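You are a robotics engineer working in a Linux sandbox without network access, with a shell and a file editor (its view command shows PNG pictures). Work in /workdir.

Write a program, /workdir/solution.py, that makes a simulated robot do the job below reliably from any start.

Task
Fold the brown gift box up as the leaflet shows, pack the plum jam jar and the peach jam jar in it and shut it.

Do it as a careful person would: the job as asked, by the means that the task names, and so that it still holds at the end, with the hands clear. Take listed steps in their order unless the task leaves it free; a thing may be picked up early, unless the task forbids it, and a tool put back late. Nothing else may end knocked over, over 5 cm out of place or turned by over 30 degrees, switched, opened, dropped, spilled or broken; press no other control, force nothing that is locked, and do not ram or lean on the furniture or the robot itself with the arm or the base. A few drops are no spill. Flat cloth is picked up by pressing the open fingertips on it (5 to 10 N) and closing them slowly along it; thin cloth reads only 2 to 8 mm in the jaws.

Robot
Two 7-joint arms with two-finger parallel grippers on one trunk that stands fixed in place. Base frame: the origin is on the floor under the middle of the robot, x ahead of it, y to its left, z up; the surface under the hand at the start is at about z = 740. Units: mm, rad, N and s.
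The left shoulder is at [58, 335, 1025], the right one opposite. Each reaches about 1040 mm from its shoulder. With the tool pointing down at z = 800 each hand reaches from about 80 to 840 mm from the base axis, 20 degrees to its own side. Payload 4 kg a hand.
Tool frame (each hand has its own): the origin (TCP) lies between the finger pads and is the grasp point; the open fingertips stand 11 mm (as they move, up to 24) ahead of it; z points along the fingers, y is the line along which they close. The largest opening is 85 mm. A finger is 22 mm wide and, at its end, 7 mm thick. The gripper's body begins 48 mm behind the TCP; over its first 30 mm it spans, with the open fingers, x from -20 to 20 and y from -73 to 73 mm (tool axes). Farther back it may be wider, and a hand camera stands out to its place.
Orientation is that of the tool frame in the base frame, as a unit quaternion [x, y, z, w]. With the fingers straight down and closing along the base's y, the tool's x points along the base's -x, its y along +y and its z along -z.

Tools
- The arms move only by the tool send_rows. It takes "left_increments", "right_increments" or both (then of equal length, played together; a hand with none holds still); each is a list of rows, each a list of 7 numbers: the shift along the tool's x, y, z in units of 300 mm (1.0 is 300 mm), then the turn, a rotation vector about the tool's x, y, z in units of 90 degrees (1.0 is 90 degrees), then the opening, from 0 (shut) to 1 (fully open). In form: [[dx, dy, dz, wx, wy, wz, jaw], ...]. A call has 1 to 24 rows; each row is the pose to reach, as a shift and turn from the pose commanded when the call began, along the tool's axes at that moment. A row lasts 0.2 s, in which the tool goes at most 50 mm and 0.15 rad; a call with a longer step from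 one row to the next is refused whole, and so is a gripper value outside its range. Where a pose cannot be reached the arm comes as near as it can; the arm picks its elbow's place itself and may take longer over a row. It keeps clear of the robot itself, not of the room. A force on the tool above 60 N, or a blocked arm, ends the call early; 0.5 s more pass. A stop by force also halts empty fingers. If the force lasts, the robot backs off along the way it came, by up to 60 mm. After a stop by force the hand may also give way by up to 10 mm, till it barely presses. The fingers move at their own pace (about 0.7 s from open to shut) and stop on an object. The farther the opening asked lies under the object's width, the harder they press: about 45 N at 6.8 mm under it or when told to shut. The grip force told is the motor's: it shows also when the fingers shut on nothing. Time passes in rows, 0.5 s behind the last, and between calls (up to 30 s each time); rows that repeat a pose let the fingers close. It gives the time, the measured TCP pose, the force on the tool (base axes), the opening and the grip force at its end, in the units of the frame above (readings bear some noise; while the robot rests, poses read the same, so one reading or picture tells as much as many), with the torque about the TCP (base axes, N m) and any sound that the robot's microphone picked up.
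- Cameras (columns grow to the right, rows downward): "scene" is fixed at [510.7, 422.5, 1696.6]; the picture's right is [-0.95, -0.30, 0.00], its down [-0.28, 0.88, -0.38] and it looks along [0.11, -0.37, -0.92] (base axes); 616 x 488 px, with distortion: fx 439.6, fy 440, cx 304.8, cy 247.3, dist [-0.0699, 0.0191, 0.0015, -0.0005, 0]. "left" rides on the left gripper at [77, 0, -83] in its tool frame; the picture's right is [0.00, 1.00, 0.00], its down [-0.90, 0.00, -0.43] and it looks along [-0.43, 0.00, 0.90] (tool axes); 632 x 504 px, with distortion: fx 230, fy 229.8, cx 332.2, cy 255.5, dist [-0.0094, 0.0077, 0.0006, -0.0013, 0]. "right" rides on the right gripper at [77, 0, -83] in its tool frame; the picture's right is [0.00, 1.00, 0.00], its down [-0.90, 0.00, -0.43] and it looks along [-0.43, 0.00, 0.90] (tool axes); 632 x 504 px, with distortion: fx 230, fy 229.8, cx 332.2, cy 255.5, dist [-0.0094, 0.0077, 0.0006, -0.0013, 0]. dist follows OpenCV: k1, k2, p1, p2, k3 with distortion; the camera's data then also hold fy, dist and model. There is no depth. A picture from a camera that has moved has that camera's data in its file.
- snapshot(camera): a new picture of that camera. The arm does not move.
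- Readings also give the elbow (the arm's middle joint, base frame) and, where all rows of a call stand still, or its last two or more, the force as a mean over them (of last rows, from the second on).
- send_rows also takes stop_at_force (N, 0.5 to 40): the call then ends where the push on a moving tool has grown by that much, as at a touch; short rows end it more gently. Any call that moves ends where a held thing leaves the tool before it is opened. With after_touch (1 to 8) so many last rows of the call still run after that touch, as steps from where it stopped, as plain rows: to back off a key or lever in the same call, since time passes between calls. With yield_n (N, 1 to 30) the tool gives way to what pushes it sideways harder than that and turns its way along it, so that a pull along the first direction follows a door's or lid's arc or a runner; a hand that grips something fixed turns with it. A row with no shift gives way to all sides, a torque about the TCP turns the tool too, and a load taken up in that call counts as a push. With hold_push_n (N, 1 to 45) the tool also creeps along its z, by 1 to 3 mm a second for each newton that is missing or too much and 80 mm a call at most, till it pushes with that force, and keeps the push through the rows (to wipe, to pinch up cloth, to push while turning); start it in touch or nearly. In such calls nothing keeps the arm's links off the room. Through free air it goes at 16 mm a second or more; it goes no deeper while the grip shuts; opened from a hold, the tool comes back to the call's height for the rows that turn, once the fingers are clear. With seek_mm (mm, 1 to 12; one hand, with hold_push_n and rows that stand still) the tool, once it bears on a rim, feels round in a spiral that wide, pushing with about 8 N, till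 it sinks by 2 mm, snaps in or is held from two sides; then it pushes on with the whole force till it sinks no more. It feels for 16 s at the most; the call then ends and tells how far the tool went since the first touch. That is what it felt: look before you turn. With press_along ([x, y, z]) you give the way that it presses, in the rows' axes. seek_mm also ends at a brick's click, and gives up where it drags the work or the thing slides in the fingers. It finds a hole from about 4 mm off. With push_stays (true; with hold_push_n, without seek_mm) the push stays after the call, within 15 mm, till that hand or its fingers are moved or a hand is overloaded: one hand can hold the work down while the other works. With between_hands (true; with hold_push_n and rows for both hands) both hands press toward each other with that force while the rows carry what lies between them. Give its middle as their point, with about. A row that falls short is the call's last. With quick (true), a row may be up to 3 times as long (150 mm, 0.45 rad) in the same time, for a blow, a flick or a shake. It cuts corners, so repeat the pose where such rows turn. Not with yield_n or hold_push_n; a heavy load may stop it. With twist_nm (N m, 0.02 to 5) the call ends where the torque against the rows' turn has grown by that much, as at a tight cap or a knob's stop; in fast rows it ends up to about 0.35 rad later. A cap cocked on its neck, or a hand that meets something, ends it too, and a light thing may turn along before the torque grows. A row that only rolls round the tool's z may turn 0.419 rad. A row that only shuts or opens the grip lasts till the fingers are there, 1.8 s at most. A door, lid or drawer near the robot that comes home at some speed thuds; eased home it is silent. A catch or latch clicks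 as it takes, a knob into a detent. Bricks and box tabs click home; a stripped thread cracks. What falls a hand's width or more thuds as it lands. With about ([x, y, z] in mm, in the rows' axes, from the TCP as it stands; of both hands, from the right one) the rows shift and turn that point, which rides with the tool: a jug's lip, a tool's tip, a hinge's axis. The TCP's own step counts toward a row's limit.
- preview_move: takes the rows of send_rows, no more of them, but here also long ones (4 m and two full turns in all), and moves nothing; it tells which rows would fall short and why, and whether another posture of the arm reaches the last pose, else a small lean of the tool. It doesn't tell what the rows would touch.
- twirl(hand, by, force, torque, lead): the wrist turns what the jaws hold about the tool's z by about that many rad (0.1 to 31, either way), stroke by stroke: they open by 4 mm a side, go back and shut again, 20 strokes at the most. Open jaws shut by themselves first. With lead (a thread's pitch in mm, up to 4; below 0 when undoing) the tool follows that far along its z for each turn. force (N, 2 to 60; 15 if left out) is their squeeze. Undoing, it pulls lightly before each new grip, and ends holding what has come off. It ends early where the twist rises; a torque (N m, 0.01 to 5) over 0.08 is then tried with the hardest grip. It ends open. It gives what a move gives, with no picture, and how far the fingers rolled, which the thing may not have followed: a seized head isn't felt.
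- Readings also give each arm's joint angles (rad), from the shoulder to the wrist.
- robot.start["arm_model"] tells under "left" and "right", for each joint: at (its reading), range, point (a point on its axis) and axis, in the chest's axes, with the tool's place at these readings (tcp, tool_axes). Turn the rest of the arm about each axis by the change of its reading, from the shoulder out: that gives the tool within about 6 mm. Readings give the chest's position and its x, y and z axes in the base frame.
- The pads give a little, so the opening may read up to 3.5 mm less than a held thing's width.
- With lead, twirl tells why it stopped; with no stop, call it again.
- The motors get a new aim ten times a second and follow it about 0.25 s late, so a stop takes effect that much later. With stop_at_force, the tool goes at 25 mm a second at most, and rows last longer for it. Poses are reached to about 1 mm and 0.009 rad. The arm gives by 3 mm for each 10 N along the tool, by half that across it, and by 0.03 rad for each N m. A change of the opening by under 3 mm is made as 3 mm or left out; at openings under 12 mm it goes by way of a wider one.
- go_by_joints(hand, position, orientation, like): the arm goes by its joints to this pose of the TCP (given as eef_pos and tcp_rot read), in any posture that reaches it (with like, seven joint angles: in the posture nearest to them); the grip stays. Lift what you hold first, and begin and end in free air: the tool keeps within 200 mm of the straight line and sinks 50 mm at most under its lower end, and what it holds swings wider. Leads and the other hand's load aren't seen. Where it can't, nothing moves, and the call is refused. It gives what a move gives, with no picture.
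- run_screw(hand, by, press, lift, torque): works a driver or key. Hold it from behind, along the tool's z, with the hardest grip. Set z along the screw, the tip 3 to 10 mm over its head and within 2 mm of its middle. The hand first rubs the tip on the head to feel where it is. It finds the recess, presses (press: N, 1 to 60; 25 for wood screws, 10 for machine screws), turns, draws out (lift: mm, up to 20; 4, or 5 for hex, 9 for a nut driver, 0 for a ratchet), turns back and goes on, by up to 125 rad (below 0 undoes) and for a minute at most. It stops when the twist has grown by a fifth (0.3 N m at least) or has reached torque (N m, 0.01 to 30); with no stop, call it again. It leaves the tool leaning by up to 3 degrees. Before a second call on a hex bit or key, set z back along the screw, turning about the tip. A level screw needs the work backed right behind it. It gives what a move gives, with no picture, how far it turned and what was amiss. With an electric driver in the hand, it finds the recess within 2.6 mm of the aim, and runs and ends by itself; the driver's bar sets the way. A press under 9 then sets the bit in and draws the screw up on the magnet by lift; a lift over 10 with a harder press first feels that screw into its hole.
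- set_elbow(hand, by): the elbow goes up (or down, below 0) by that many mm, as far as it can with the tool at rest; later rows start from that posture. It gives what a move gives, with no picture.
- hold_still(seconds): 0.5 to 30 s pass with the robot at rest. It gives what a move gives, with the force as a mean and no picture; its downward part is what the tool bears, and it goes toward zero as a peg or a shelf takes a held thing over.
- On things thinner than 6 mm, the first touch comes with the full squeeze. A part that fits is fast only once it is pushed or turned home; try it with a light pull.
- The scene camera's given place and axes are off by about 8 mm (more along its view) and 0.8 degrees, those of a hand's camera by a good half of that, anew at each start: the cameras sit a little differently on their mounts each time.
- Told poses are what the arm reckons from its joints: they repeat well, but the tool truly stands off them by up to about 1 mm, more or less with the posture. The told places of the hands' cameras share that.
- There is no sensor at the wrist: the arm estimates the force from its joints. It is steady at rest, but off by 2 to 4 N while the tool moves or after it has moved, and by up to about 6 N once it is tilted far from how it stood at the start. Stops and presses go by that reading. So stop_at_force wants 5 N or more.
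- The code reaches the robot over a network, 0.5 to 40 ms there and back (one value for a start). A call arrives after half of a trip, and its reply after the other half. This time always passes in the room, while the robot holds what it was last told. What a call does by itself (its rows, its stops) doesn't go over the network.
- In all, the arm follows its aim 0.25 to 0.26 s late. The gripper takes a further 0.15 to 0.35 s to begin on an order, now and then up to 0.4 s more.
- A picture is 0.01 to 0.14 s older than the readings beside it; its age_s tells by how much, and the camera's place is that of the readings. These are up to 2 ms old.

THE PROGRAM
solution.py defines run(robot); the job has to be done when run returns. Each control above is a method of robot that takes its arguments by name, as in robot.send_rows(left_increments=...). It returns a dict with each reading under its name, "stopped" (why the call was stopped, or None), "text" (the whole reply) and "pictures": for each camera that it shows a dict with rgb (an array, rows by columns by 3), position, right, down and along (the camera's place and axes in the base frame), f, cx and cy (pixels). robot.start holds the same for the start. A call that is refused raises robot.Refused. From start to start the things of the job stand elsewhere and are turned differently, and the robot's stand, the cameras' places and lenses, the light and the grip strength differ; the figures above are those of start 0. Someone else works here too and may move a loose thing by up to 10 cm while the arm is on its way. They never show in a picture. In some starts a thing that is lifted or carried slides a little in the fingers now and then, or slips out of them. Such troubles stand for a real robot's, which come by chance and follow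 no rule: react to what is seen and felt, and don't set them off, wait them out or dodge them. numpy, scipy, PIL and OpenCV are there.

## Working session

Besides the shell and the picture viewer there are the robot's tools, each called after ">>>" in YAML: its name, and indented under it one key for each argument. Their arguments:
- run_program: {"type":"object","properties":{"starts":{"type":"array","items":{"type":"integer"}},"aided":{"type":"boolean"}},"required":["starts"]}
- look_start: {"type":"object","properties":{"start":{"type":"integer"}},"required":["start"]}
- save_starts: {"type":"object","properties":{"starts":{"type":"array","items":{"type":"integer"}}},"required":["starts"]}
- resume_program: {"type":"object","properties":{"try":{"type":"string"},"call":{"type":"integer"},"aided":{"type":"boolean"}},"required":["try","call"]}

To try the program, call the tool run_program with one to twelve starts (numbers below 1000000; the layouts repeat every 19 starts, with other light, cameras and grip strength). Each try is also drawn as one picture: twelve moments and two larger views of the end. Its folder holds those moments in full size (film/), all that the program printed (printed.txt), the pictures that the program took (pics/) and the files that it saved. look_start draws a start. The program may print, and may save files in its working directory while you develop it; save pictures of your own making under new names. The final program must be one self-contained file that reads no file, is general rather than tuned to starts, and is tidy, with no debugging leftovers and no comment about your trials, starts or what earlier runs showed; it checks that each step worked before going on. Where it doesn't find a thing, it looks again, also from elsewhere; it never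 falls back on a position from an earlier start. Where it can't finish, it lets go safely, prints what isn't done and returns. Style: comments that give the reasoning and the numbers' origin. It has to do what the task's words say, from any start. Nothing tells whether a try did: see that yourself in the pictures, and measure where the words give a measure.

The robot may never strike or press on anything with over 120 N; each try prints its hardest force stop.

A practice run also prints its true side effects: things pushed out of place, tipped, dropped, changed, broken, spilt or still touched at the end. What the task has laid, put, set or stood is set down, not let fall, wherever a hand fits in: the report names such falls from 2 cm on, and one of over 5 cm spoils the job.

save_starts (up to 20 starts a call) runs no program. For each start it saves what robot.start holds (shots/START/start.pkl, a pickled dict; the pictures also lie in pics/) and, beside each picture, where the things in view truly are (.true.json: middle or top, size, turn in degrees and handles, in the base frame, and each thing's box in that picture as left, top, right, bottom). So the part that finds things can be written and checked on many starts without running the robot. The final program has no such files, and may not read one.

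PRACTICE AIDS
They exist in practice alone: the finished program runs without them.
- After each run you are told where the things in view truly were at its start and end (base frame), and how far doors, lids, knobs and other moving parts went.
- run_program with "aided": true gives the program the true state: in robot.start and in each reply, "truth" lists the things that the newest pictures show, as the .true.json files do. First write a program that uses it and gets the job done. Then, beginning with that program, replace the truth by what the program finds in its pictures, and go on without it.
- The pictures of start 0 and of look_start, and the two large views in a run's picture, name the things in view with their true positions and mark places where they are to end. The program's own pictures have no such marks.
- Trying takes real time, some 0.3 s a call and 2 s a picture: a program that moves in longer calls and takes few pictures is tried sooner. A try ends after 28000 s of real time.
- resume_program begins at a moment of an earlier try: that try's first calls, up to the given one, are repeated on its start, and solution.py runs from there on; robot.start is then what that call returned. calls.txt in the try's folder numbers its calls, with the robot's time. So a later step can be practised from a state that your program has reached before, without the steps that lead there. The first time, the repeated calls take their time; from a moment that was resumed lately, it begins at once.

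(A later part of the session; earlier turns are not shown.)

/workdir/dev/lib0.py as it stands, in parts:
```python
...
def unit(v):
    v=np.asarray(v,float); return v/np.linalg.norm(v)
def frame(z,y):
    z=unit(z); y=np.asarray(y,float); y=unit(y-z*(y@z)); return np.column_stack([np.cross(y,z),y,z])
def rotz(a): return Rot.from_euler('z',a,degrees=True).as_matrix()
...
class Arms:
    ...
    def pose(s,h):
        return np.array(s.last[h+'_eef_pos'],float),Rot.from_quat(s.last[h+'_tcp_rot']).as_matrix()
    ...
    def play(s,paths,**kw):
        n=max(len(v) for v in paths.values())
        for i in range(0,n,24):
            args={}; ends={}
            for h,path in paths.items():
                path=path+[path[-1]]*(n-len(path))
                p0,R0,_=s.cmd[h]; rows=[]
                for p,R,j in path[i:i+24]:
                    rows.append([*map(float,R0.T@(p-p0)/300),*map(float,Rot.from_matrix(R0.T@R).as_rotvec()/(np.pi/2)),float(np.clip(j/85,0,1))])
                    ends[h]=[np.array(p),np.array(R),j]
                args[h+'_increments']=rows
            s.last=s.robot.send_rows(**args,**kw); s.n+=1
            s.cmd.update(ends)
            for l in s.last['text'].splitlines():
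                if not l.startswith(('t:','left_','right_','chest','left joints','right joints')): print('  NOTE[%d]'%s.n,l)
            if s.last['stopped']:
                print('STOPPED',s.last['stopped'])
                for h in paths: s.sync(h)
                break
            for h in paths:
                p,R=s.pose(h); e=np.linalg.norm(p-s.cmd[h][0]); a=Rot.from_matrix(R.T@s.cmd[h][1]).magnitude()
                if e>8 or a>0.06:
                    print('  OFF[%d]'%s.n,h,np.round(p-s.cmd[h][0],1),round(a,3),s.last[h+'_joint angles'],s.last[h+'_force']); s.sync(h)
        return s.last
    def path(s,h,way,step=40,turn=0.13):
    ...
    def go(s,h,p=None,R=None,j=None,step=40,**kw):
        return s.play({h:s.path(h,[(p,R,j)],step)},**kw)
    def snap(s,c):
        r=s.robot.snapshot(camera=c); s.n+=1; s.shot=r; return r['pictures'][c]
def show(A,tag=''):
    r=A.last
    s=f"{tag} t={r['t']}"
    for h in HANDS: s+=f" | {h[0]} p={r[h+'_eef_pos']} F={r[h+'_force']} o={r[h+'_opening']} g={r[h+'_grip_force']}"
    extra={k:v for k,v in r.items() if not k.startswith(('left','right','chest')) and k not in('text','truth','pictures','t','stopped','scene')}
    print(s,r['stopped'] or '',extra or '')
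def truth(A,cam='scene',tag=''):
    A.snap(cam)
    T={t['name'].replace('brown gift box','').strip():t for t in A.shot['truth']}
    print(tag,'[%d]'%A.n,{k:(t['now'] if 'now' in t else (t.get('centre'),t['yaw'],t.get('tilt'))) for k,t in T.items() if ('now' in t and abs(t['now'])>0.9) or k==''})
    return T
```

```bash
cd /workdir; grep -E "NOTE|OFF" runs/004_start3/printed.txt; ls runs/004_start3/pics; cat > dev/vis.py <<'E'
import cv2,numpy as np,json,glob,os,sys
def load(png):
    c=json.load(open(png[:-4]+'.json')); c['rgb']=cv2.imread(png)[:,:,::-1].copy()
    for k in ('position','right','down','along','dist'): c[k]=np.array(c[k],float)
    return c
def project(c,P):
    d=np.asarray(P,float)-c['position']
    z=d@c['along']; x=d@c['right']/z; y=d@c['down']/z
    k1,k2,p1,p2,k3=c['dist']; r2=x*x+y*y; g=1+k1*r2+k2*r2*r2
    return np.stack([c['f']*(x*g+2*p1*x*y+p2*(r2+2*x*x))+c['cx'],c['fy']*(y*g+p1*(r2+2*y*y)+2*p2*x*y)+c['cy']],-1)
def rect(c,C,yaw,z=743,xr=(-240,240),yr=(-130,290),s=2):
    X,Y=np.meshgrid(np.arange(xr[0],xr[1],1/s),np.arange(yr[1],yr[0],-1/s))
    a=np.radians(yaw)
    P=np.stack([C[0]+X*np.cos(a)-Y*np.sin(a),C[1]+X*np.sin(a)+Y*np.cos(a),X*0+z],-1)
    uv=project(c,P).astype(np.float32)
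    return cv2.remap(c['rgb'],uv[...,0],uv[...,1],cv2.INTER_CUBIC)
def montage(files,out,cols=3,scale=1.0,flip=True):
    ims=[]
    for f in files:
        im=cv2.imread(f)
        if flip and ('left' in os.path.basename(f) or 'right' in os.path.basename(f)): im=im[::-1,::-1].copy()
        im=cv2.resize(im,(int(632*scale),int(504*scale)),interpolation=cv2.INTER_AREA if scale<1 else cv2.INTER_CUBIC)
        cv2.putText(im,os.path.basename(f)[:-4],(5,20),0,0.6,(0,0,255),2); ims.append(im)
    while len(ims)%cols: ims.append(ims[0]*0)
    cv2.imwrite(out,np.vstack([np.hstack(ims[i:i+cols]) for i in range(0,len(ims),cols)]))
E
python3 - <<'E'
import sys; sys.path.insert(0,'dev')
from vis import *
fs=sorted(glob.glob('runs/004_start3/pics/*left.png'))[1:5]
ims=[]
for f in fs[:2]:
    im=rect(load(f),(572.4,196.2),-90.3)[:,:,::-1].copy()
    for x in range(-240,240,20):
        cv2.line(im,((x+240)*2,0),((x+240)*2,8),(0,0,255)); cv2.putText(im,str(x),((x+240)*2-12,20),0,0.35,(0,0,255))
    for y in range(-120,290,20):
        cv2.line(im,(0,(290-y)*2),(8,(290-y)*2),(0,0,255)); cv2.putText(im,str(y),(10,(290-y)*2+4),0,0.35,(0,0,255))
    ims.append(im)
cv2.imwrite('view/a.png',np.hstack(ims))
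montage(fs[2:]+sorted(glob.glob('runs/004_start3/pics/*.png'))[-3:],'view/b.png')
E
```

```text
  NOTE[1] left hand out of reach, approached as far as the arm can: row 6 (row 6: joint 6 at its end (1 is at the shoulder); short by 6.0 mm and 0.017 rad)
  NOTE[3] left hand out of reach, approached as far as the arm can: row 1 (row 1: joint 6 at its end (1 is at the shoulder); short by 22.0 mm and 0.0 rad)
  OFF[3] left [-98.5   2.1  67.2] 0.021 [0.171, 1.271, -0.117, 0.237, 0.017, 2.051, 2.915] [0.1, 1.1, 1.8]
  NOTE[11] stopped in row 8 (left hand): the force on the tool changed by as much as was asked; the commanded pose now lies on the row's line, as far along as the tool got
  NOTE[14] stopped in row 9 (left hand): the force on the tool changed by as much as was asked; the commanded pose now lies on the row's line, as far along as the tool got
  NOTE[16] right hand out of reach, approached as far as the arm can: row 11 (row 11: joint 7 at its end (1 is at the shoulder); short by 17.0 mm and 0.105 rad)
  OFF[16] right [-14.9 -42.2  35.4] 0.345 [0.052, 1.546, -1.965, 1.271, 1.672, 1.951, 3.06] [0.0, 0.3, 0.3]
000_left.json
000_left.png
000_right.json
000_right.png
000_scene.json
000_scene.png
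002_left.json
002_left.png
004_left.json
004_left.png
007_left.json
007_left.png
009_left.json
009_left.png
020_left.json
020_left.png
022_right.json
022_right.png
023_scene.json
023_scene.png
```

View /workdir/view/a.png

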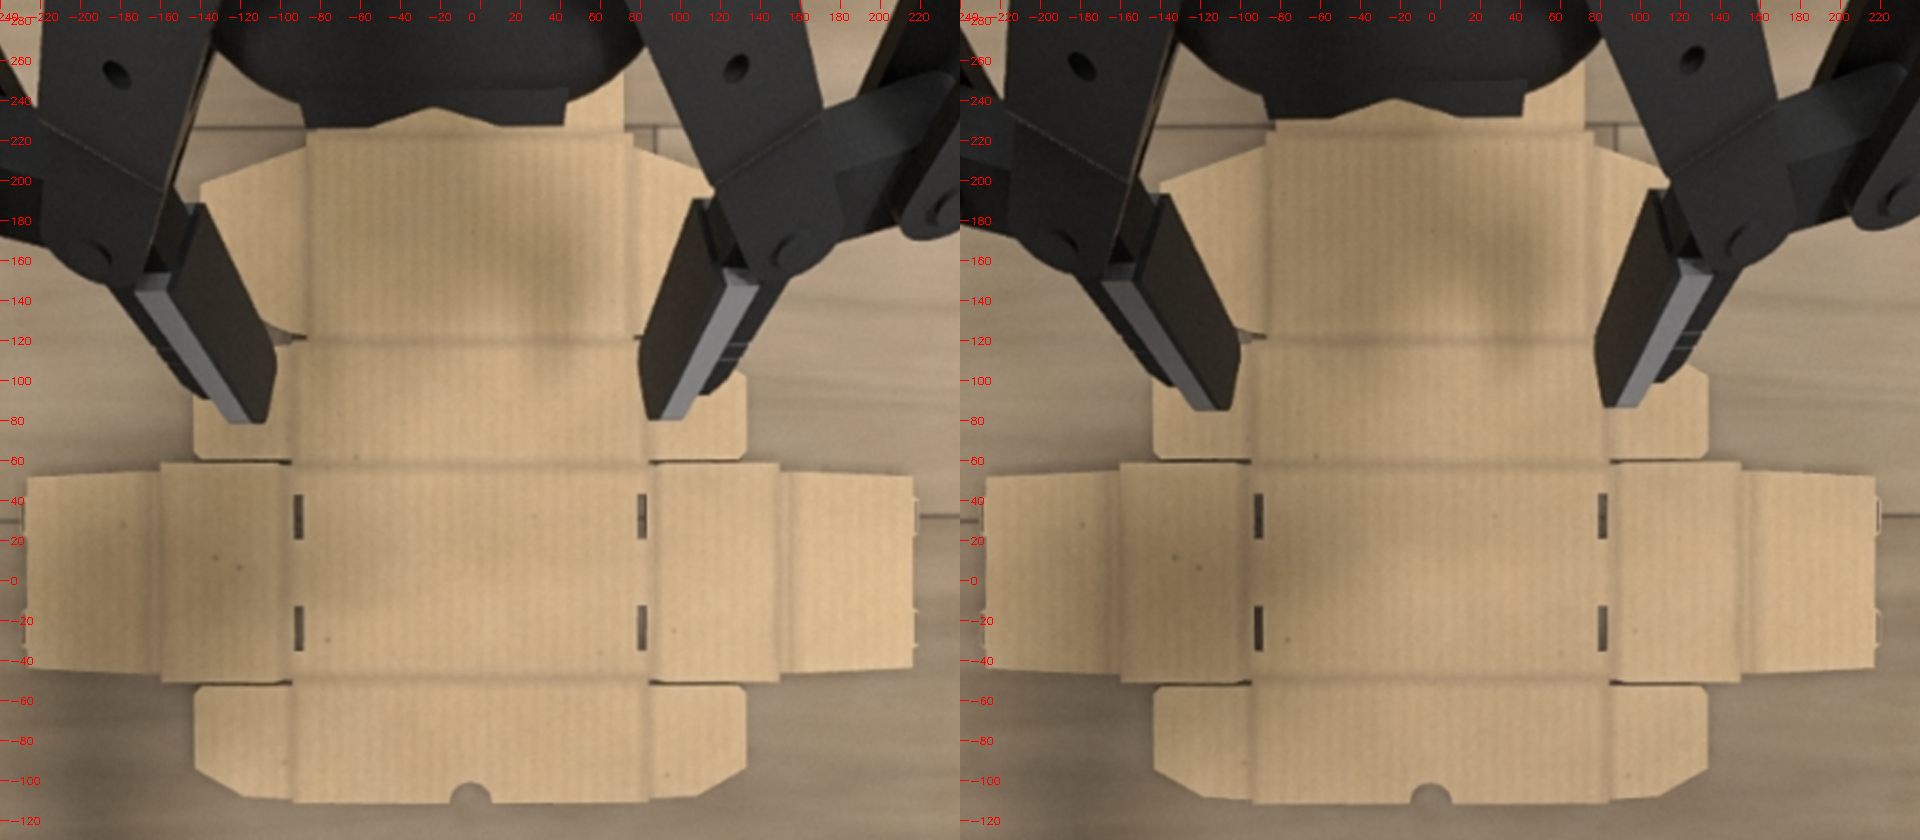

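View /workdir/view/b.png

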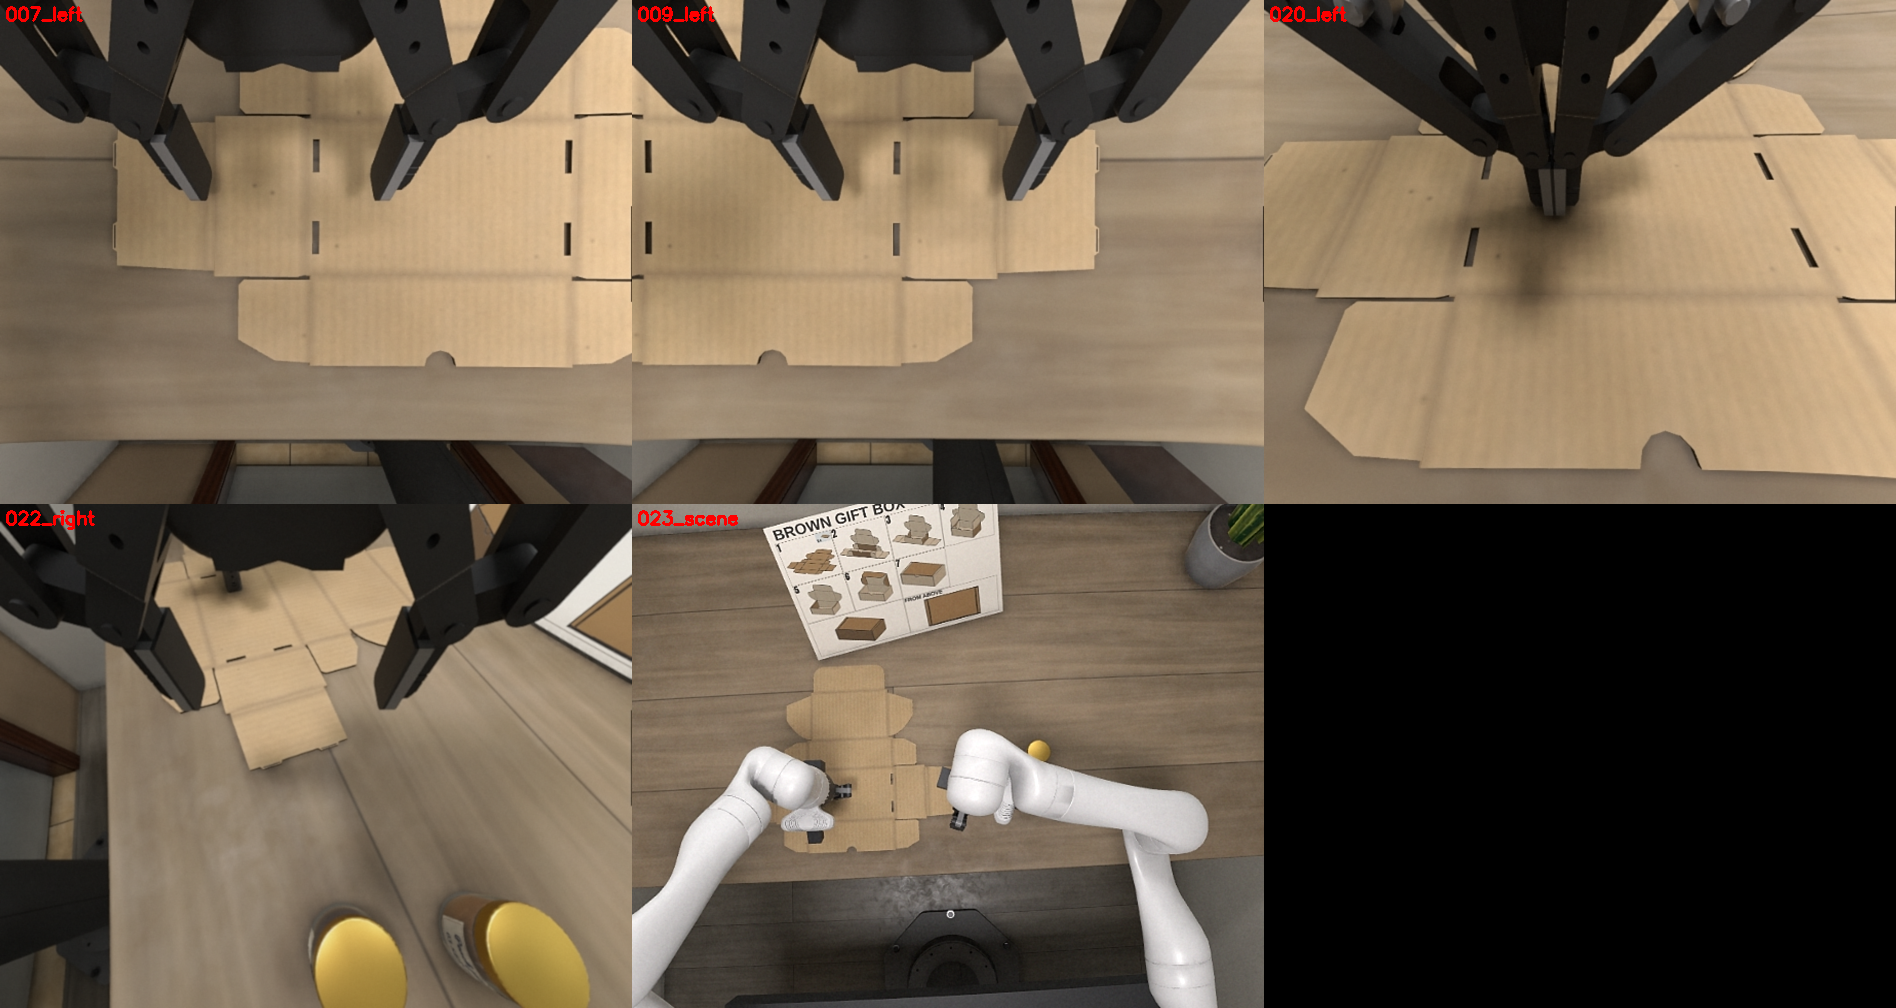

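```bash
cd /workdir; cat >> dev/lib0.py <<'E'
class Box:
    def __init__(s,C,yaw): s.C=np.array([C[0],C[1],740.]); s.R=rotz(yaw)
    def p(s,*v): return s.C+s.R@np.array(v if len(v)==3 else v[0],float)
    def inv(s,p): return s.R.T@(np.array(p)-s.C)
    def f(s,z,y): return s.R@frame(z,y)
    def fx(s,z,x):
        z=unit(z); return s.R@frame(z,np.cross(z,x))
def tip(p,R,off=(0,0,24)): return np.asarray(p)-R@np.array(off,float)
def boxof(T):
    b=T['']; 
    yaw=b['yaw']
    return Box(b['centre'],yaw)
E
cat > dev/e3.py <<'E'
def run(robot):
    A=Arms(robot)
    B=Box((572.3,196.2),-90.3)
    Rr=B.fx([-0.5,0,-1],[0,-1,0])
    A.go('right',tip(B.p(60,30,40),Rr),Rr,0)
    A.go('right',tip(B.p(60,30,12),Rr),Rr,0)
    A.go('right',tip(B.p(60,30,-5),Rr),Rr,0,step=2,stop_at_force=15); show(A,'hold')
    Rl=B.fx([0.,0,-1],[1,0,0])
    A.go('left',tip(B.p(-55,-135,40),Rl),Rl,0); show(A)
    A.go('left',tip(B.p(-55,-135,8),Rl),Rl,0); show(A)
    A.go('left',tip(B.p(-55,-135,-4),Rl),Rl,0,step=1.5,stop_at_force=5); show(A,'table')
    p=A.pose('left')[0]+[0,0,0.8]
    A.go('left',p); show(A,'up')
    A.go('left',p+B.R@[0,20,0],step=1.5,stop_at_force=6); show(A,'edge')
    p=A.pose('left')[0]; print(B.inv(p))
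    A.snap('left')
    for a0,a1 in ((0,10),(10,20),(20,40),(40,60)):
        way=[(p+B.R@[0,61.5*(1-np.cos(a))+1.5*np.sin(a)*0+0.5,61.5*np.sin(a)],None,None) for a in np.radians(np.linspace(a0,a1,5)[1:])]
        A.play({'left':A.path('left',way)}); show(A,a1); truth(A,'left')
    truth(A)
E
cat dev/lib0.py dev/e3.py > solution.py
cat > dev/last.sh <<'E'
#!/bin/bash
d=$(ls -d /workdir/runs/* | sort | tail -1); echo $d; grep -v "NOTE.*stopped in row\|^STOPPED" $d/printed.txt | sed 's/stopped in row.*/STOP/' | cut -c1-${1:-260}
E
chmod +x dev/last.sh
```

```text
(no output)
```

>>> run_program:
  starts: [3]
  aided: true

```text
start 3: the program ran to its end; ended at 21 s after 18 calls; force stops 0; side effects: gift box is still touched; picture: runs/005_start3/film.png
truly, at the start (base frame, mm): brown gift box middle [572.0, 196.0, 741.0], turned -90.0 degrees; plum jam jar middle [549.0, -171.0, 763.0], turned -87.0 degrees; brown gift box inside top [576.0, 196.0, 743.0], turned -90.0 degrees; peach jam jar middle [636.0, -196.0, 763.0], turned -86.0 degrees; brown gift box left front ear middle [488.0, 310.0, 741.0], turned to -0.0 degrees (shut 90.0, open 0.0); brown gift box front wall middle [487.0, 197.0, 741.0], turned to 0.0 degrees (shut 90.0, open 0.0); brown gift box left outer wall middle [573.0, 321.0, 741.0], turned to -0.0 degrees (shut 90.0, open 0.0); brown gift box left wall top middle [573.0, 356.0, 741.0], turned to 0.0 degrees (shut 90.0, open 0.0); brown gift box left inner wall middle [573.0, 390.0, 741.0], turned to 0.0 degrees (shut 90.0, open 0.0); brown gift box right inner wall middle [571.0, 2.0, 741.0], turned to 0.0 degrees (shut 90.0, open 0.0); brown gift box right front ear middle [487.0, 83.0, 741.0], turned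 to -0.0 degrees (shut 90.0, open 0.0); brown gift box left back ear middle [657.0, 310.0, 741.0], turned to 0.0 degrees (shut 90.0, open 0.0); brown gift box back wall middle [658.0, 196.0, 741.0], turned to -0.0 degrees (shut 90.0, open 0.0); brown gift box right wall top middle [571.0, 36.0, 741.0], turned to 0.0 degrees (shut 90.0, open 0.0); brown gift box right outer wall middle [571.0, 71.0, 741.0], turned to -0.0 degrees (shut 90.0, open 0.0); brown gift box right back ear middle [656.0, 82.0, 741.0], turned to 0.0 degrees (shut 90.0, open 0.0)
truly, at the end (base frame, mm): brown gift box middle [573.0, 197.0, 742.0], turned -90.0 degrees; brown gift box inside top [577.0, 197.0, 743.0], turned -90.0 degrees; peach jam jar middle [636.0, -196.0, 763.0], turned -86.0 degrees; brown gift box right outer wall middle [572.0, 72.0, 742.0], turned to 0.0 degrees (shut 90.0, open 0.0); brown gift box right back ear middle [656.0, 82.0, 742.0], turned to 0.0 degrees (shut 90.0, open 0.0); brown gift box back wall middle [659.0, 196.0, 741.0], turned to 0.0 degrees (shut 90.0, open 0.0); brown gift box front wall middle [488.0, 197.0, 742.0], turned to -0.0 degrees (shut 90.0, open 0.0); brown gift box left front ear middle [489.0, 311.0, 742.0], turned to 0.0 degrees (shut 90.0, open 0.0); brown gift box right wall top middle [572.0, 37.0, 742.0], turned to -0.0 degrees (shut 90.0, open 0.0); brown gift box right front ear middle [488.0, 83.0, 742.0], turned to 0.0 degrees (shut 90.0, open 0.0); brown gift box right inner wall middle [572.0, 3.0, 742.0], turned to -0.0 degrees (shut 90.0, open 0.0); brown gift box left outer wall middle [574.0, 322.0, 742.0], turned to -0.0 degrees (shut 90.0, open 0.0); brown gift box right lid wing middle [742.0, 91.0, 742.0], turned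 to 0.0 degrees (shut 90.0, open 0.0); brown gift box left wall top middle [574.0, 357.0, 742.0], turned to 0.0 degrees (shut 90.0, open 0.0); brown gift box lid middle [742.0, 196.0, 741.0], turned to 0.0 degrees (shut 90.0, open 0.0); brown gift box left inner wall middle [574.0, 391.0, 742.0], turned to 0.0 degrees (shut 90.0, open 0.0)
truly, parts that move: brown gift box left front ear turns from 90 (shut) to 0 (open) degrees: -0 at the start, -0 to -0 on the way, 0 at the end; brown gift box front wall turns from 90 (shut) to 0 (open) degrees: 0 at the start, 0 to 0 on the way, -0 at the end; brown gift box left outer wall turns from 90 (shut) to 0 (open) degrees: -0 at the start, -0 to -0 on the way, -0 at the end; brown gift box left wall top turns from 90 (shut) to 0 (open) degrees: 0 at the start, 0 to 0 on the way, 0 at the end; brown gift box left inner wall turns from 90 (shut) to 0 (open) degrees: 0 at the start, 0 to 0 on the way, 0 at the end; brown gift box right inner wall turns from 90 (shut) to 0 (open) degrees: 0 at the start, 0 to 0 on the way, -0 at the end; brown gift box right front ear turns from 90 (shut) to 0 (open) degrees: -0 at the start, -0 to -0 on the way, 0 at the end; brown gift box left back ear turns from 90 (shut) to 0 (open) degrees: 0 at the start, 0 to 0 on the way, 0 at the end
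 the force on the tool changed by as much as was asked; the commanded pose now lies on the row's line, as far along as the tool got
STOPPED stopped in row 8 (left hand): the force on the tool changed by as much as was asked; the commanded pose now lies on the row's line, as far along as the tool got
table t=11.8 | l p=[437.3, 251.6, 764.0] F=[0.2, -1.0, 3.7] o=0.0 g=26.6 | r p=[602.9, 125.6, 765.0] F=[-0.3, -0.5, 2.2] o=0.0 g=16.9 stopped in row 8 (left hand): the force on the tool changed by as much as was asked; the commanded pose now lies on the row's line, as far along as the tool got {'stopped in row 8 (left hand)': "the force on the tool changed by as much as was asked; the commanded pose now lies on the row's line, as far along as the tool got"}
up t=12.6 | l p=[437.4, 251.7, 764.0] F=[0.2, -1.0, 3.3] o=0.0 g=26.9 | r p=[602.9, 125.6, 765.0] F=[-0.3, -0.3, 2.0] o=0.0 g=17.1  
  NOTE[8] stopped in row 13 (left hand): the force on the tool changed by as much as was asked; the commanded pose now lies on the row's line, as far along as the tool got
STOPPED stopped in row 13 (left hand): the force on the tool changed by as much as was asked; the commanded pose now lies on the row's line, as far along as the tool got
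edge t=15.7 | l p=[451.7, 251.9, 766.0] F=[1.2, 0.6, 4.6] o=0.0 g=26.2 | r p=[602.9, 125.4, 765.2] F=[0.2, -0.1, 0.9] o=0.0 g=17.6 stopped in row 13 (left hand): the force on the tool changed by as much as was asked; the commanded pose now lies on the row's line, as far along as the tool got {'stopped in row 13 (left hand)': "the force on the tool changed by as much as was asked; the commanded pose now lies on the row's line, as far along as the tool got"}
[ -55.06777924 -120.88999003   26.        ]
10 t=17.1 | l p=[453.2, 251.6, 775.7] F=[1.0, 0.9, 3.1] o=0.0 g=26.7 | r p=[602.9, 125.4, 765.3] F=[0.1, -0.4, 0.1] o=0.0 g=17.6  
 [11] {'': ([573.0, 197.0, 742.0], -90.0, 0)}
20 t=18.4 | l p=[455.6, 251.4, 785.7] F=[0.5, 0.9, 1.4] o=0.0 g=26.5 | r p=[602.9, 125.4, 765.3] F=[0.0, -0.5, 0.1] o=0.0 g=17.2  
 [13] {'': ([573.0, 197.0, 742.0], -90.0, 0)}
40 t=19.8 | l p=[466.7, 251.9, 804.2] F=[0.9, 0.3, 2.0] o=0.0 g=26.6 | r p=[602.9, 125.4, 765.3] F=[-0.1, -0.4, 0.2] o=0.0 g=17.0  
 [15] {'': ([573.0, 197.0, 742.0], -90.0, 0)}
60 t=21.2 | l p=[483.1, 252.3, 818.0] F=[-1.0, 0.9, 1.0] o=0.0 g=26.8 | r p=[602.9, 125.4, 765.3] F=[-0.1, -0.3, 0.1] o=0.0 g=17.8  
 [17] {'': ([573.0, 197.0, 742.0], -90.0, 0)}
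 [18] {'': ([573.0, 197.0, 742.0], -90.0, 0)}
```

```bash
cd /workdir; dev/last.sh
```

```text
/workdir/runs/005_start3
hold t=5.6 | l p=[477.2, 260.4, 1017.2] F=[0.2, 0.5, 0.9] o=85.1 g=0.0 | r p=[602.8, 125.4, 764.1] F=[-3.2, -2.6, 11.0] o=0.0 g=17.9  
 t=8.8 | l p=[436.9, 252.0, 803.6] F=[0.9, 0.8, 3.6] o=0.0 g=26.4 | r p=[602.9, 125.5, 764.1] F=[-3.1, -2.5, 11.0] o=0.0 g=17.9  
 t=9.5 | l p=[438.0, 252.1, 771.6] F=[-1.3, -0.1, 4.1] o=0.0 g=26.3 | r p=[602.9, 125.5, 764.1] F=[-2.9, -2.5, 10.9] o=0.0 g=17.5  
table t=11.8 | l p=[437.3, 251.6, 764.0] F=[0.2, -1.0, 3.7] o=0.0 g=26.6 | r p=[602.9, 125.6, 765.0] F=[-0.3, -0.5, 2.2] o=0.0 g=16.9 STOP
up t=12.6 | l p=[437.4, 251.7, 764.0] F=[0.2, -1.0, 3.3] o=0.0 g=26.9 | r p=[602.9, 125.6, 765.0] F=[-0.3, -0.3, 2.0] o=0.0 g=17.1  
edge t=15.7 | l p=[451.7, 251.9, 766.0] F=[1.2, 0.6, 4.6] o=0.0 g=26.2 | r p=[602.9, 125.4, 765.2] F=[0.2, -0.1, 0.9] o=0.0 g=17.6 STOP
[ -55.06777924 -120.88999003   26.        ]
10 t=17.1 | l p=[453.2, 251.6, 775.7] F=[1.0, 0.9, 3.1] o=0.0 g=26.7 | r p=[602.9, 125.4, 765.3] F=[0.1, -0.4, 0.1] o=0.0 g=17.6  
 [11] {'': ([573.0, 197.0, 742.0], -90.0, 0)}
20 t=18.4 | l p=[455.6, 251.4, 785.7] F=[0.5, 0.9, 1.4] o=0.0 g=26.5 | r p=[602.9, 125.4, 765.3] F=[0.0, -0.5, 0.1] o=0.0 g=17.2  
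 [13] {'': ([573.0, 197.0, 742.0], -90.0, 0)}
40 t=19.8 | l p=[466.7, 251.9, 804.2] F=[0.9, 0.3, 2.0] o=0.0 g=26.6 | r p=[602.9, 125.4, 765.3] F=[-0.1, -0.4, 0.2] o=0.0 g=17.0  
 [15] {'': ([573.0, 197.0, 742.0], -90.0, 0)}
60 t=21.2 | l p=[483.1, 252.3, 818.0] F=[-1.0, 0.9, 1.0] o=0.0 g=26.8 | r p=[602.9, 125.4, 765.3] F=[-0.1, -0.3, 0.1] o=0.0 g=17.8  
 [17] {'': ([573.0, 197.0, 742.0], -90.0, 0)}
 [18] {'': ([573.0, 197.0, 742.0], -90.0, 0)}
```

```bash
cd /workdir; python3 - <<'E'
s=open('dev/lib0.py').read()
s=s.replace("""    print(s,r['stopped'] or '',extra or '')""","""    print(s,'STOP' if r['stopped'] else '')""")
s=s.replace("                print('STOPPED',s.last['stopped'])\n","")
s=s.replace("print('  NOTE[%d]'%s.n,l)","print('  NOTE[%d]'%s.n,l[:60] if 'as much as was asked' in l else l)")
open('dev/lib0.py','w').write(s)
E
cat > dev/e3.py <<'E'
def run(robot):
    A=Arms(robot)
    B=Box((572.3,196.2),-90.3)
    # look at the left fingers with the right camera
    Rl=B.fx([0.,0,-1],[1,0,0])
    A.go('left',[450,100,950],Rl,0)
    Rr=frame([0,1,0.43/0.9],[1,0,0]); 
    Rr=frame([0,0.9,-0.43],[1,0,0])
    print(Rr)
    for j,d in ((0,70),(30,70)):
        A.go('left',j=j)
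        A.go('right',np.array([450,100-d-80,920])-Rr@[77,0,-83],Rr,85); A.snap('right')
    A.go('left',R=B.fx([0.,0,-1],[0,-1,0]),j=0); A.snap('right')
    A.go('left',p=[450,100,1050]); A.snap('right')
E
cat dev/lib0.py dev/e3.py > solution.py
```

```text
(no output)
```

>>> run_program:
  starts: [3]

```text
start 3: the program ran to its end; ended at 14 s after 11 calls; force stops 0; side effects: none; picture: runs/006_start3/film.png
truly, at the start (base frame, mm): brown gift box middle [572.0, 196.0, 741.0], turned -90.0 degrees; plum jam jar middle [549.0, -171.0, 763.0], turned -87.0 degrees; brown gift box inside top [576.0, 196.0, 743.0], turned -90.0 degrees; peach jam jar middle [636.0, -196.0, 763.0], turned -86.0 degrees; brown gift box left front ear middle [488.0, 310.0, 741.0], turned to -0.0 degrees (shut 90.0, open 0.0); brown gift box front wall middle [487.0, 197.0, 741.0], turned to 0.0 degrees (shut 90.0, open 0.0); brown gift box left outer wall middle [573.0, 321.0, 741.0], turned to -0.0 degrees (shut 90.0, open 0.0); brown gift box left wall top middle [573.0, 356.0, 741.0], turned to 0.0 degrees (shut 90.0, open 0.0); brown gift box left inner wall middle [573.0, 390.0, 741.0], turned to 0.0 degrees (shut 90.0, open 0.0); brown gift box right inner wall middle [571.0, 2.0, 741.0], turned to 0.0 degrees (shut 90.0, open 0.0); brown gift box right front ear middle [487.0, 83.0, 741.0], turned to -0.0 degrees (shut 90.0, open 0.0); brown gift box left back ear middle [657.0, 310.0, 741.0], turned to 0.0 degrees (shut 90.0, open 0.0); brown gift box back wall middle [658.0, 196.0, 741.0], turned to -0.0 degrees (shut 90.0, open 0.0); brown gift box right wall top middle [571.0, 36.0, 741.0], turned to 0.0 degrees (shut 90.0, open 0.0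); brown gift box right outer wall middle [571.0, 71.0, 741.0], turned to -0.0 degrees (shut 90.0, open 0.0); brown gift box right back ear middle [656.0, 82.0, 741.0], turned to 0.0 degrees (shut 90.0, open 0.0)
truly, at the end (base frame, mm): brown gift box middle [572.0, 196.0, 741.0], turned -90.0 degrees; plum jam jar middle [549.0, -171.0, 763.0], turned -87.0 degrees; brown gift box inside top [576.0, 196.0, 743.0], turned -90.0 degrees; peach jam jar middle [636.0, -196.0, 763.0], turned -86.0 degrees; brown gift box right front ear middle [487.0, 83.0, 741.0], turned to -0.0 degrees (shut 90.0, open 0.0); brown gift box right inner wall middle [571.0, 2.0, 741.0], turned to 0.0 degrees (shut 90.0, open 0.0); brown gift box right wall top middle [571.0, 36.0, 741.0], turned to 0.0 degrees (shut 90.0, open 0.0); brown gift box right outer wall middle [571.0, 71.0, 741.0], turned to -0.0 degrees (shut 90.0, open 0.0); brown gift box front wall middle [487.0, 197.0, 741.0], turned to 0.0 degrees (shut 90.0, open 0.0); brown gift box right back ear middle [656.0, 82.0, 741.0], turned to 0.0 degrees (shut 90.0, open 0.0); brown gift box back wall middle [658.0, 196.0, 741.0], turned to -0.0 degrees (shut 90.0, open 0.0); brown gift box right lid wing middle [741.0, 90.0, 741.0], turned to 0.0 degrees (shut 90.0, open 0.0); brown gift box left front ear middle [488.0, 310.0, 741.0], turned to -0.0 degrees (shut 90.0, open 0.0); brown gift box left outer wall middle [573.0, 321.0, 741.0], turned to -0.0 degrees (shut 90.0, open 0.0); brown gift box lid middle [742.0, 195.0, 741.0], turned to -0.0 degrees (shut 90.0, open 0.0); brown gift box left back ear middle [657.0, 310.0, 741.0], turned to 0.0 degrees (shut 90.0, open 0.0)
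truly, parts that move: brown gift box left front ear turns from 90 (shut) to 0 (open) degrees: -0 at the start, -0 to -0 on the way, -0 at the end; brown gift box front wall turns from 90 (shut) to 0 (open) degrees: 0 at the start, 0 to 0 on the way, 0 at the end; brown gift box left outer wall turns from 90 (shut) to 0 (open) degrees: -0 at the start, -0 to -0 on the way, -0 at the end; brown gift box left wall top turns from 90 (shut) to 0 (open) degrees: 0 at the start, 0 to 0 on the way, 0 at the end; brown gift box left inner wall turns from 90 (shut) to 0 (open) degrees: 0 at the start, 0 to 0 on the way, 0 at the end; brown gift box right inner wall turns from 90 (shut) to 0 (open) degrees: 0 at the start, 0 to 0 on the way, 0 at the end; brown gift box right front ear turns from 90 (shut) to 0 (open) degrees: -0 at the start, -0 to -0 on the way, -0 at the end; brown gift box left back ear turns from 90 (shut) to 0 (open) degrees: 0 at the start, 0 to 0 on the way, 0 at the end
[[-0.          1.          0.        ]
 [ 0.43110071  0.          0.90230382]
 [ 0.90230382  0.         -0.43110071]]
```

```bash
cd /workdir; dev/last.sh; cat > dev/m.py <<'E'
import sys; sys.path.insert(0,'/workdir/dev')
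from vis import *
import argparse
ap=argparse.ArgumentParser(); ap.add_argument('-r',default=None); ap.add_argument('-s',type=float,default=0.75); ap.add_argument('-c',type=int,default=3); ap.add_argument('-f',action='store_true'); ap.add_argument('-o',default='a'); ap.add_argument('sel',nargs='*')
a=ap.parse_args()
d=sorted(glob.glob('/workdir/runs/*'))[-1] if a.r is None else glob.glob('/workdir/runs/%s*'%a.r)[0]
fs=sorted(glob.glob(d+('/film/*.png' if a.f else '/pics/*.png')))
if not a.f: fs=[f for f in fs if not os.path.basename(f).startswith('000')]
if a.sel:
    out=[]
    for s in a.sel:
        out+= eval('fs[%s]'%s) if ':' in s else [fs[int(s)]]
    fs=out
print(d,[os.path.basename(f) for f in fs])
montage(fs,'/workdir/view/%s.png'%a.o,a.c,a.s)
E
python3 dev/m.py -c 2 -s 1.2
```

```text
/workdir/runs/006_start3
[[-0.          1.          0.        ]
 [ 0.43110071  0.          0.90230382]
 [ 0.90230382  0.         -0.43110071]]
/workdir/runs/006_start3 ['005_right.png', '008_right.png', '011_right.png', '013_right.png']
```

View /workdir/view/a.png

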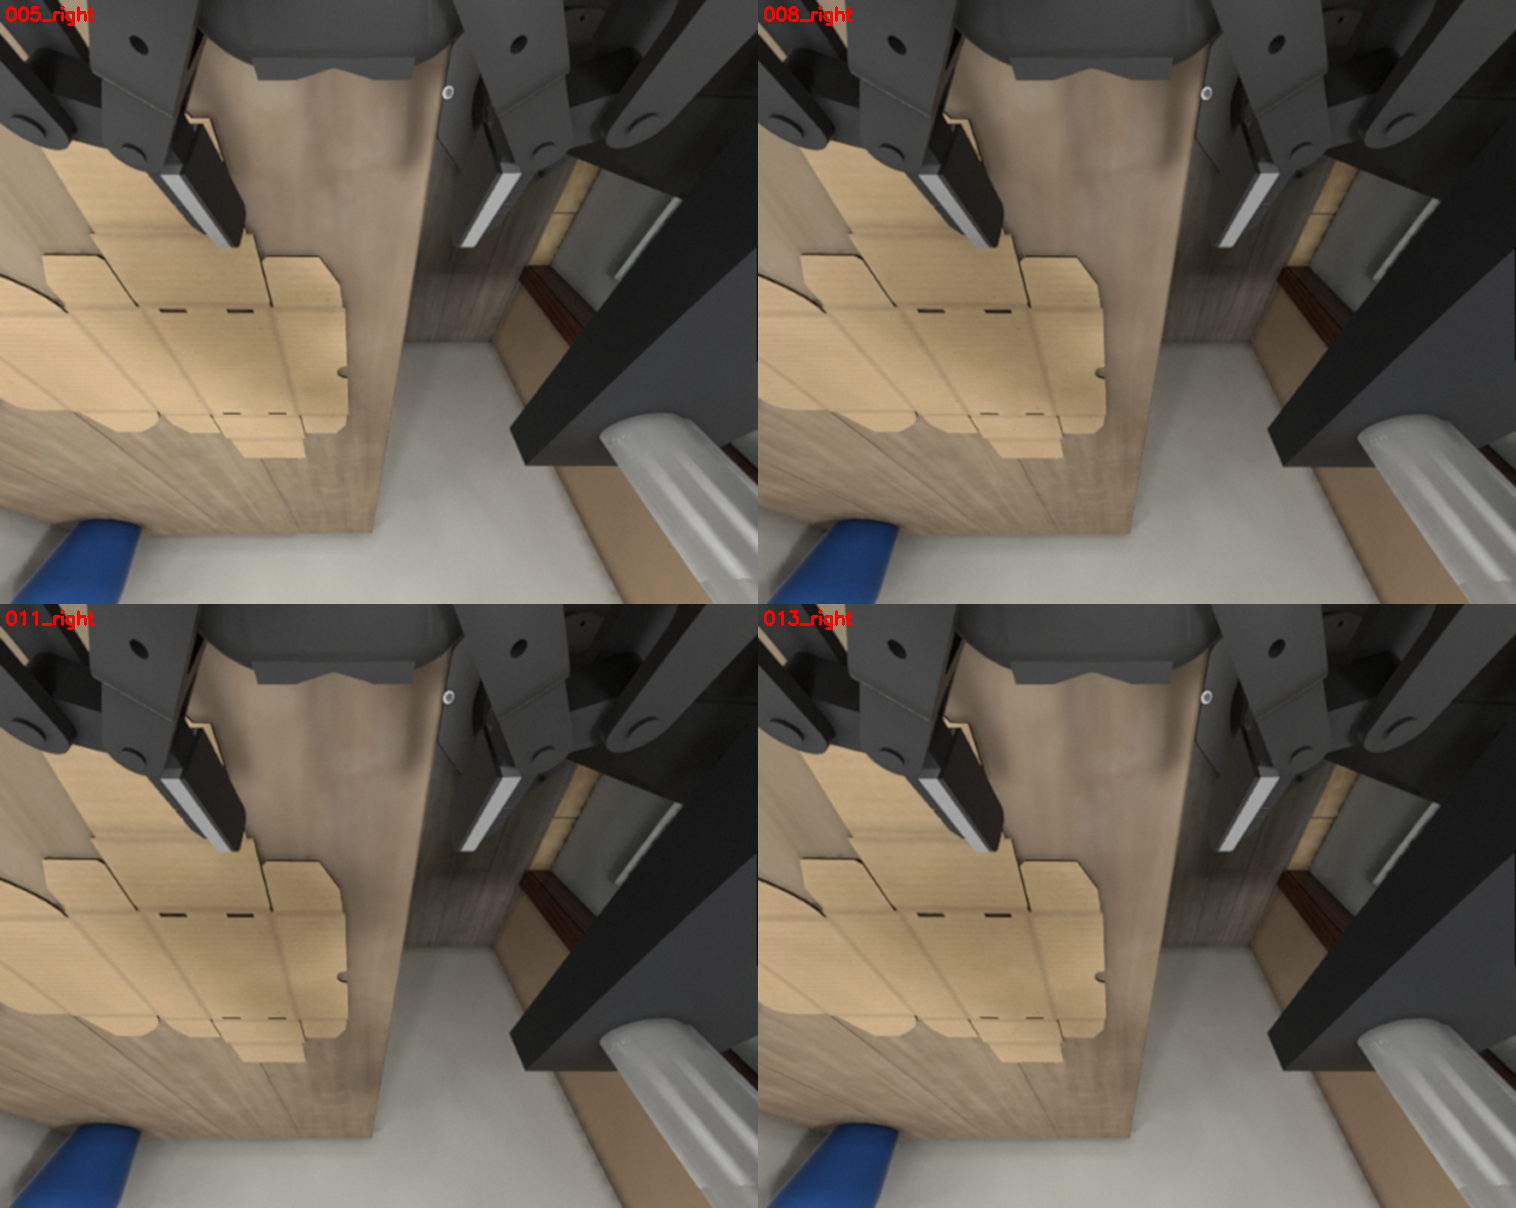

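```bash
cd /workdir; cat > dev/e3.py <<'E'
def run(robot):
    A=Arms(robot)
    Rl=frame([0,0,-1],[1,0,0])   # camera on the +y side?
    Rl=frame([0,0,-1],[-1,0,0])
    print(Rl)
    A.go('right',[450,-260,1000])
    Rr=frame([0,0.9,-0.43],[-1,0,0])
    A.go('right',np.array([450,-130,900])-Rr@[77,0,-83],Rr,85)
    A.go('left',[450,120,920],frame([0,0,-1],[0,1,0]),0)
    A.snap('right'); print(A.last['left_eef_pos'],A.last['left_tcp_rot'])
    A.go('left',[450,120,920],Rl,0)
    for j in (0,40,85):
        A.go('left',j=j); A.snap('right'); print(A.last['left_eef_pos'],A.last['left_tcp_rot'],A.last['left_opening'])
    A.go('left',[450,120,920],frame([0,0,-1],[0,-1,0]),0)
    A.go('left',[450,200,800],frame([0,0,-1],[0,-1,0]),0)
    A.snap('right'); print(A.last['left_eef_pos'],A.last['left_tcp_rot'])
    A.go('left',[450,200,800],frame([0,0,-1],[1,0,0]),0)
    A.snap('right'); print(A.last['left_eef_pos'],A.last['left_tcp_rot'])
E
cat dev/lib0.py dev/e3.py > solution.py
```

```text
(no output)
```

>>> run_program:
  starts: [3]
  aided: true

```text
start 3: the program ran to its end; ended at 22 s after 16 calls; force stops 0; side effects: none; picture: runs/007_start3/film.png
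truly, at the start (base frame, mm): brown gift box middle [572.0, 196.0, 741.0], turned -90.0 degrees; plum jam jar middle [549.0, -171.0, 763.0], turned -87.0 degrees; brown gift box inside top [576.0, 196.0, 743.0], turned -90.0 degrees; peach jam jar middle [636.0, -196.0, 763.0], turned -86.0 degrees; brown gift box left front ear middle [488.0, 310.0, 741.0], turned to -0.0 degrees (shut 90.0, open 0.0); brown gift box front wall middle [487.0, 197.0, 741.0], turned to 0.0 degrees (shut 90.0, open 0.0); brown gift box left outer wall middle [573.0, 321.0, 741.0], turned to -0.0 degrees (shut 90.0, open 0.0); brown gift box left wall top middle [573.0, 356.0, 741.0], turned to 0.0 degrees (shut 90.0, open 0.0); brown gift box left inner wall middle [573.0, 390.0, 741.0], turned to 0.0 degrees (shut 90.0, open 0.0); brown gift box right inner wall middle [571.0, 2.0, 741.0], turned to 0.0 degrees (shut 90.0, open 0.0); brown gift box right front ear middle [487.0, 83.0, 741.0], turned to -0.0 degrees (shut 90.0, open 0.0); brown gift box left back ear middle [657.0, 310.0, 741.0], turned to 0.0 degrees (shut 90.0, open 0.0); brown gift box back wall middle [658.0, 196.0, 741.0], turned to -0.0 degrees (shut 90.0, open 0.0); brown gift box right wall top middle [571.0, 36.0, 741.0], turned to 0.0 degrees (shut 90.0, open 0.0); brown gift box right outer wall middle [571.0, 71.0, 741.0], turned to -0.0 degrees (shut 90.0, open 0.0); brown gift box right back ear middle [656.0, 82.0, 741.0], turned to 0.0 degrees (shut 90.0, open 0.0)
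truly, at the end (base frame, mm): brown gift box middle [572.0, 196.0, 741.0], turned -90.0 degrees; plum jam jar middle [549.0, -171.0, 763.0], turned -87.0 degrees; brown gift box inside top [576.0, 196.0, 743.0], turned -90.0 degrees; peach jam jar middle [636.0, -196.0, 763.0], turned -86.0 degrees; brown gift box front wall middle [487.0, 197.0, 741.0], turned to 0.0 degrees (shut 90.0, open 0.0); brown gift box left front ear middle [488.0, 310.0, 741.0], turned to -0.0 degrees (shut 90.0, open 0.0); brown gift box right front ear middle [487.0, 83.0, 741.0], turned to -0.0 degrees (shut 90.0, open 0.0); brown gift box left outer wall middle [573.0, 321.0, 741.0], turned to -0.0 degrees (shut 90.0, open 0.0); brown gift box right outer wall middle [571.0, 71.0, 741.0], turned to -0.0 degrees (shut 90.0, open 0.0); brown gift box left wall top middle [573.0, 356.0, 741.0], turned to 0.0 degrees (shut 90.0, open 0.0); brown gift box right wall top middle [571.0, 36.0, 741.0], turned to 0.0 degrees (shut 90.0, open 0.0); brown gift box back wall middle [658.0, 196.0, 741.0], turned to -0.0 degrees (shut 90.0, open 0.0); brown gift box left inner wall middle [573.0, 390.0, 741.0], turned to 0.0 degrees (shut 90.0, open 0.0); brown gift box right inner wall middle [571.0, 2.0, 741.0], turned to 0.0 degrees (shut 90.0, open 0.0); brown gift box left back ear middle [657.0, 310.0, 741.0], turned to 0.0 degrees (shut 90.0, open 0.0); brown gift box right back ear middle [656.0, 82.0, 741.0], turned to 0.0 degrees (shut 90.0, open 0.0)
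truly, parts that move: brown gift box left front ear turns from 90 (shut) to 0 (open) degrees: -0 at the start, -0 to -0 on the way, -0 at the end; brown gift box front wall turns from 90 (shut) to 0 (open) degrees: 0 at the start, 0 to 0 on the way, 0 at the end; brown gift box left outer wall turns from 90 (shut) to 0 (open) degrees: -0 at the start, -0 to -0 on the way, -0 at the end; brown gift box left wall top turns from 90 (shut) to 0 (open) degrees: 0 at the start, 0 to 0 on the way, 0 at the end; brown gift box left inner wall turns from 90 (shut) to 0 (open) degrees: 0 at the start, 0 to 0 on the way, 0 at the end; brown gift box right inner wall turns from 90 (shut) to 0 (open) degrees: 0 at the start, 0 to 0 on the way, 0 at the end; brown gift box right front ear turns from 90 (shut) to 0 (open) degrees: -0 at the start, -0 to -0 on the way, -0 at the end; brown gift box left back ear turns from 90 (shut) to 0 (open) degrees: 0 at the start, 0 to 0 on the way, 0 at the end
[[-0. -1.  0.]
 [-1.  0.  0.]
 [-0.  0. -1.]]
  NOTE[2] right hand out of reach, approached as far as the arm can: row 14 (row 14: joint 7 at its end (1 is at the shoulder); short by 11.0 mm and 0.087 rad)
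  OFF[2] right [  0.1 -26.4   7.4] 0.209 [-0.62, 1.766, -2.032, 2.093, 1.489, 1.045, 3.063] [1.6, -0.6, 0.9]
[449.2, 120.3, 919.6] [-0.001, 1.0, 0.001, 0.0]
[450.1, 120.0, 919.6] [-0.707, 0.707, 0.002, 0.001] 0.0
[450.1, 120.1, 919.6] [-0.707, 0.707, 0.002, 0.001] 39.9
[450.1, 120.1, 919.6] [-0.707, 0.707, 0.002, 0.001] 85.1
[450.0, 200.6, 799.9] [1.0, -0.001, -0.002, 0.003]
[449.6, 200.6, 799.1] [0.706, 0.708, -0.001, 0.0]
```

```bash
cd /workdir; dev/last.sh; python3 dev/m.py -c 3 -s 1
```

```text
/workdir/runs/007_start3
[[-0. -1.  0.]
 [-1.  0.  0.]
 [-0.  0. -1.]]
  NOTE[2] right hand out of reach, approached as far as the arm can: row 14 (row 14: joint 7 at its end (1 is at the shoulder); short by 11.0 mm and 0.087 rad)
  OFF[2] right [  0.1 -26.4   7.4] 0.209 [-0.62, 1.766, -2.032, 2.093, 1.489, 1.045, 3.063] [1.6, -0.6, 0.9]
[449.2, 120.3, 919.6] [-0.001, 1.0, 0.001, 0.0]
[450.1, 120.0, 919.6] [-0.707, 0.707, 0.002, 0.001] 0.0
[450.1, 120.1, 919.6] [-0.707, 0.707, 0.002, 0.001] 39.9
[450.1, 120.1, 919.6] [-0.707, 0.707, 0.002, 0.001] 85.1
[450.0, 200.6, 799.9] [1.0, -0.001, -0.002, 0.003]
[449.6, 200.6, 799.1] [0.706, 0.708, -0.001, 0.0]
/workdir/runs/007_start3 ['005_right.png', '008_right.png', '011_right.png', '013_right.png', '017_right.png', '019_right.png']
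```

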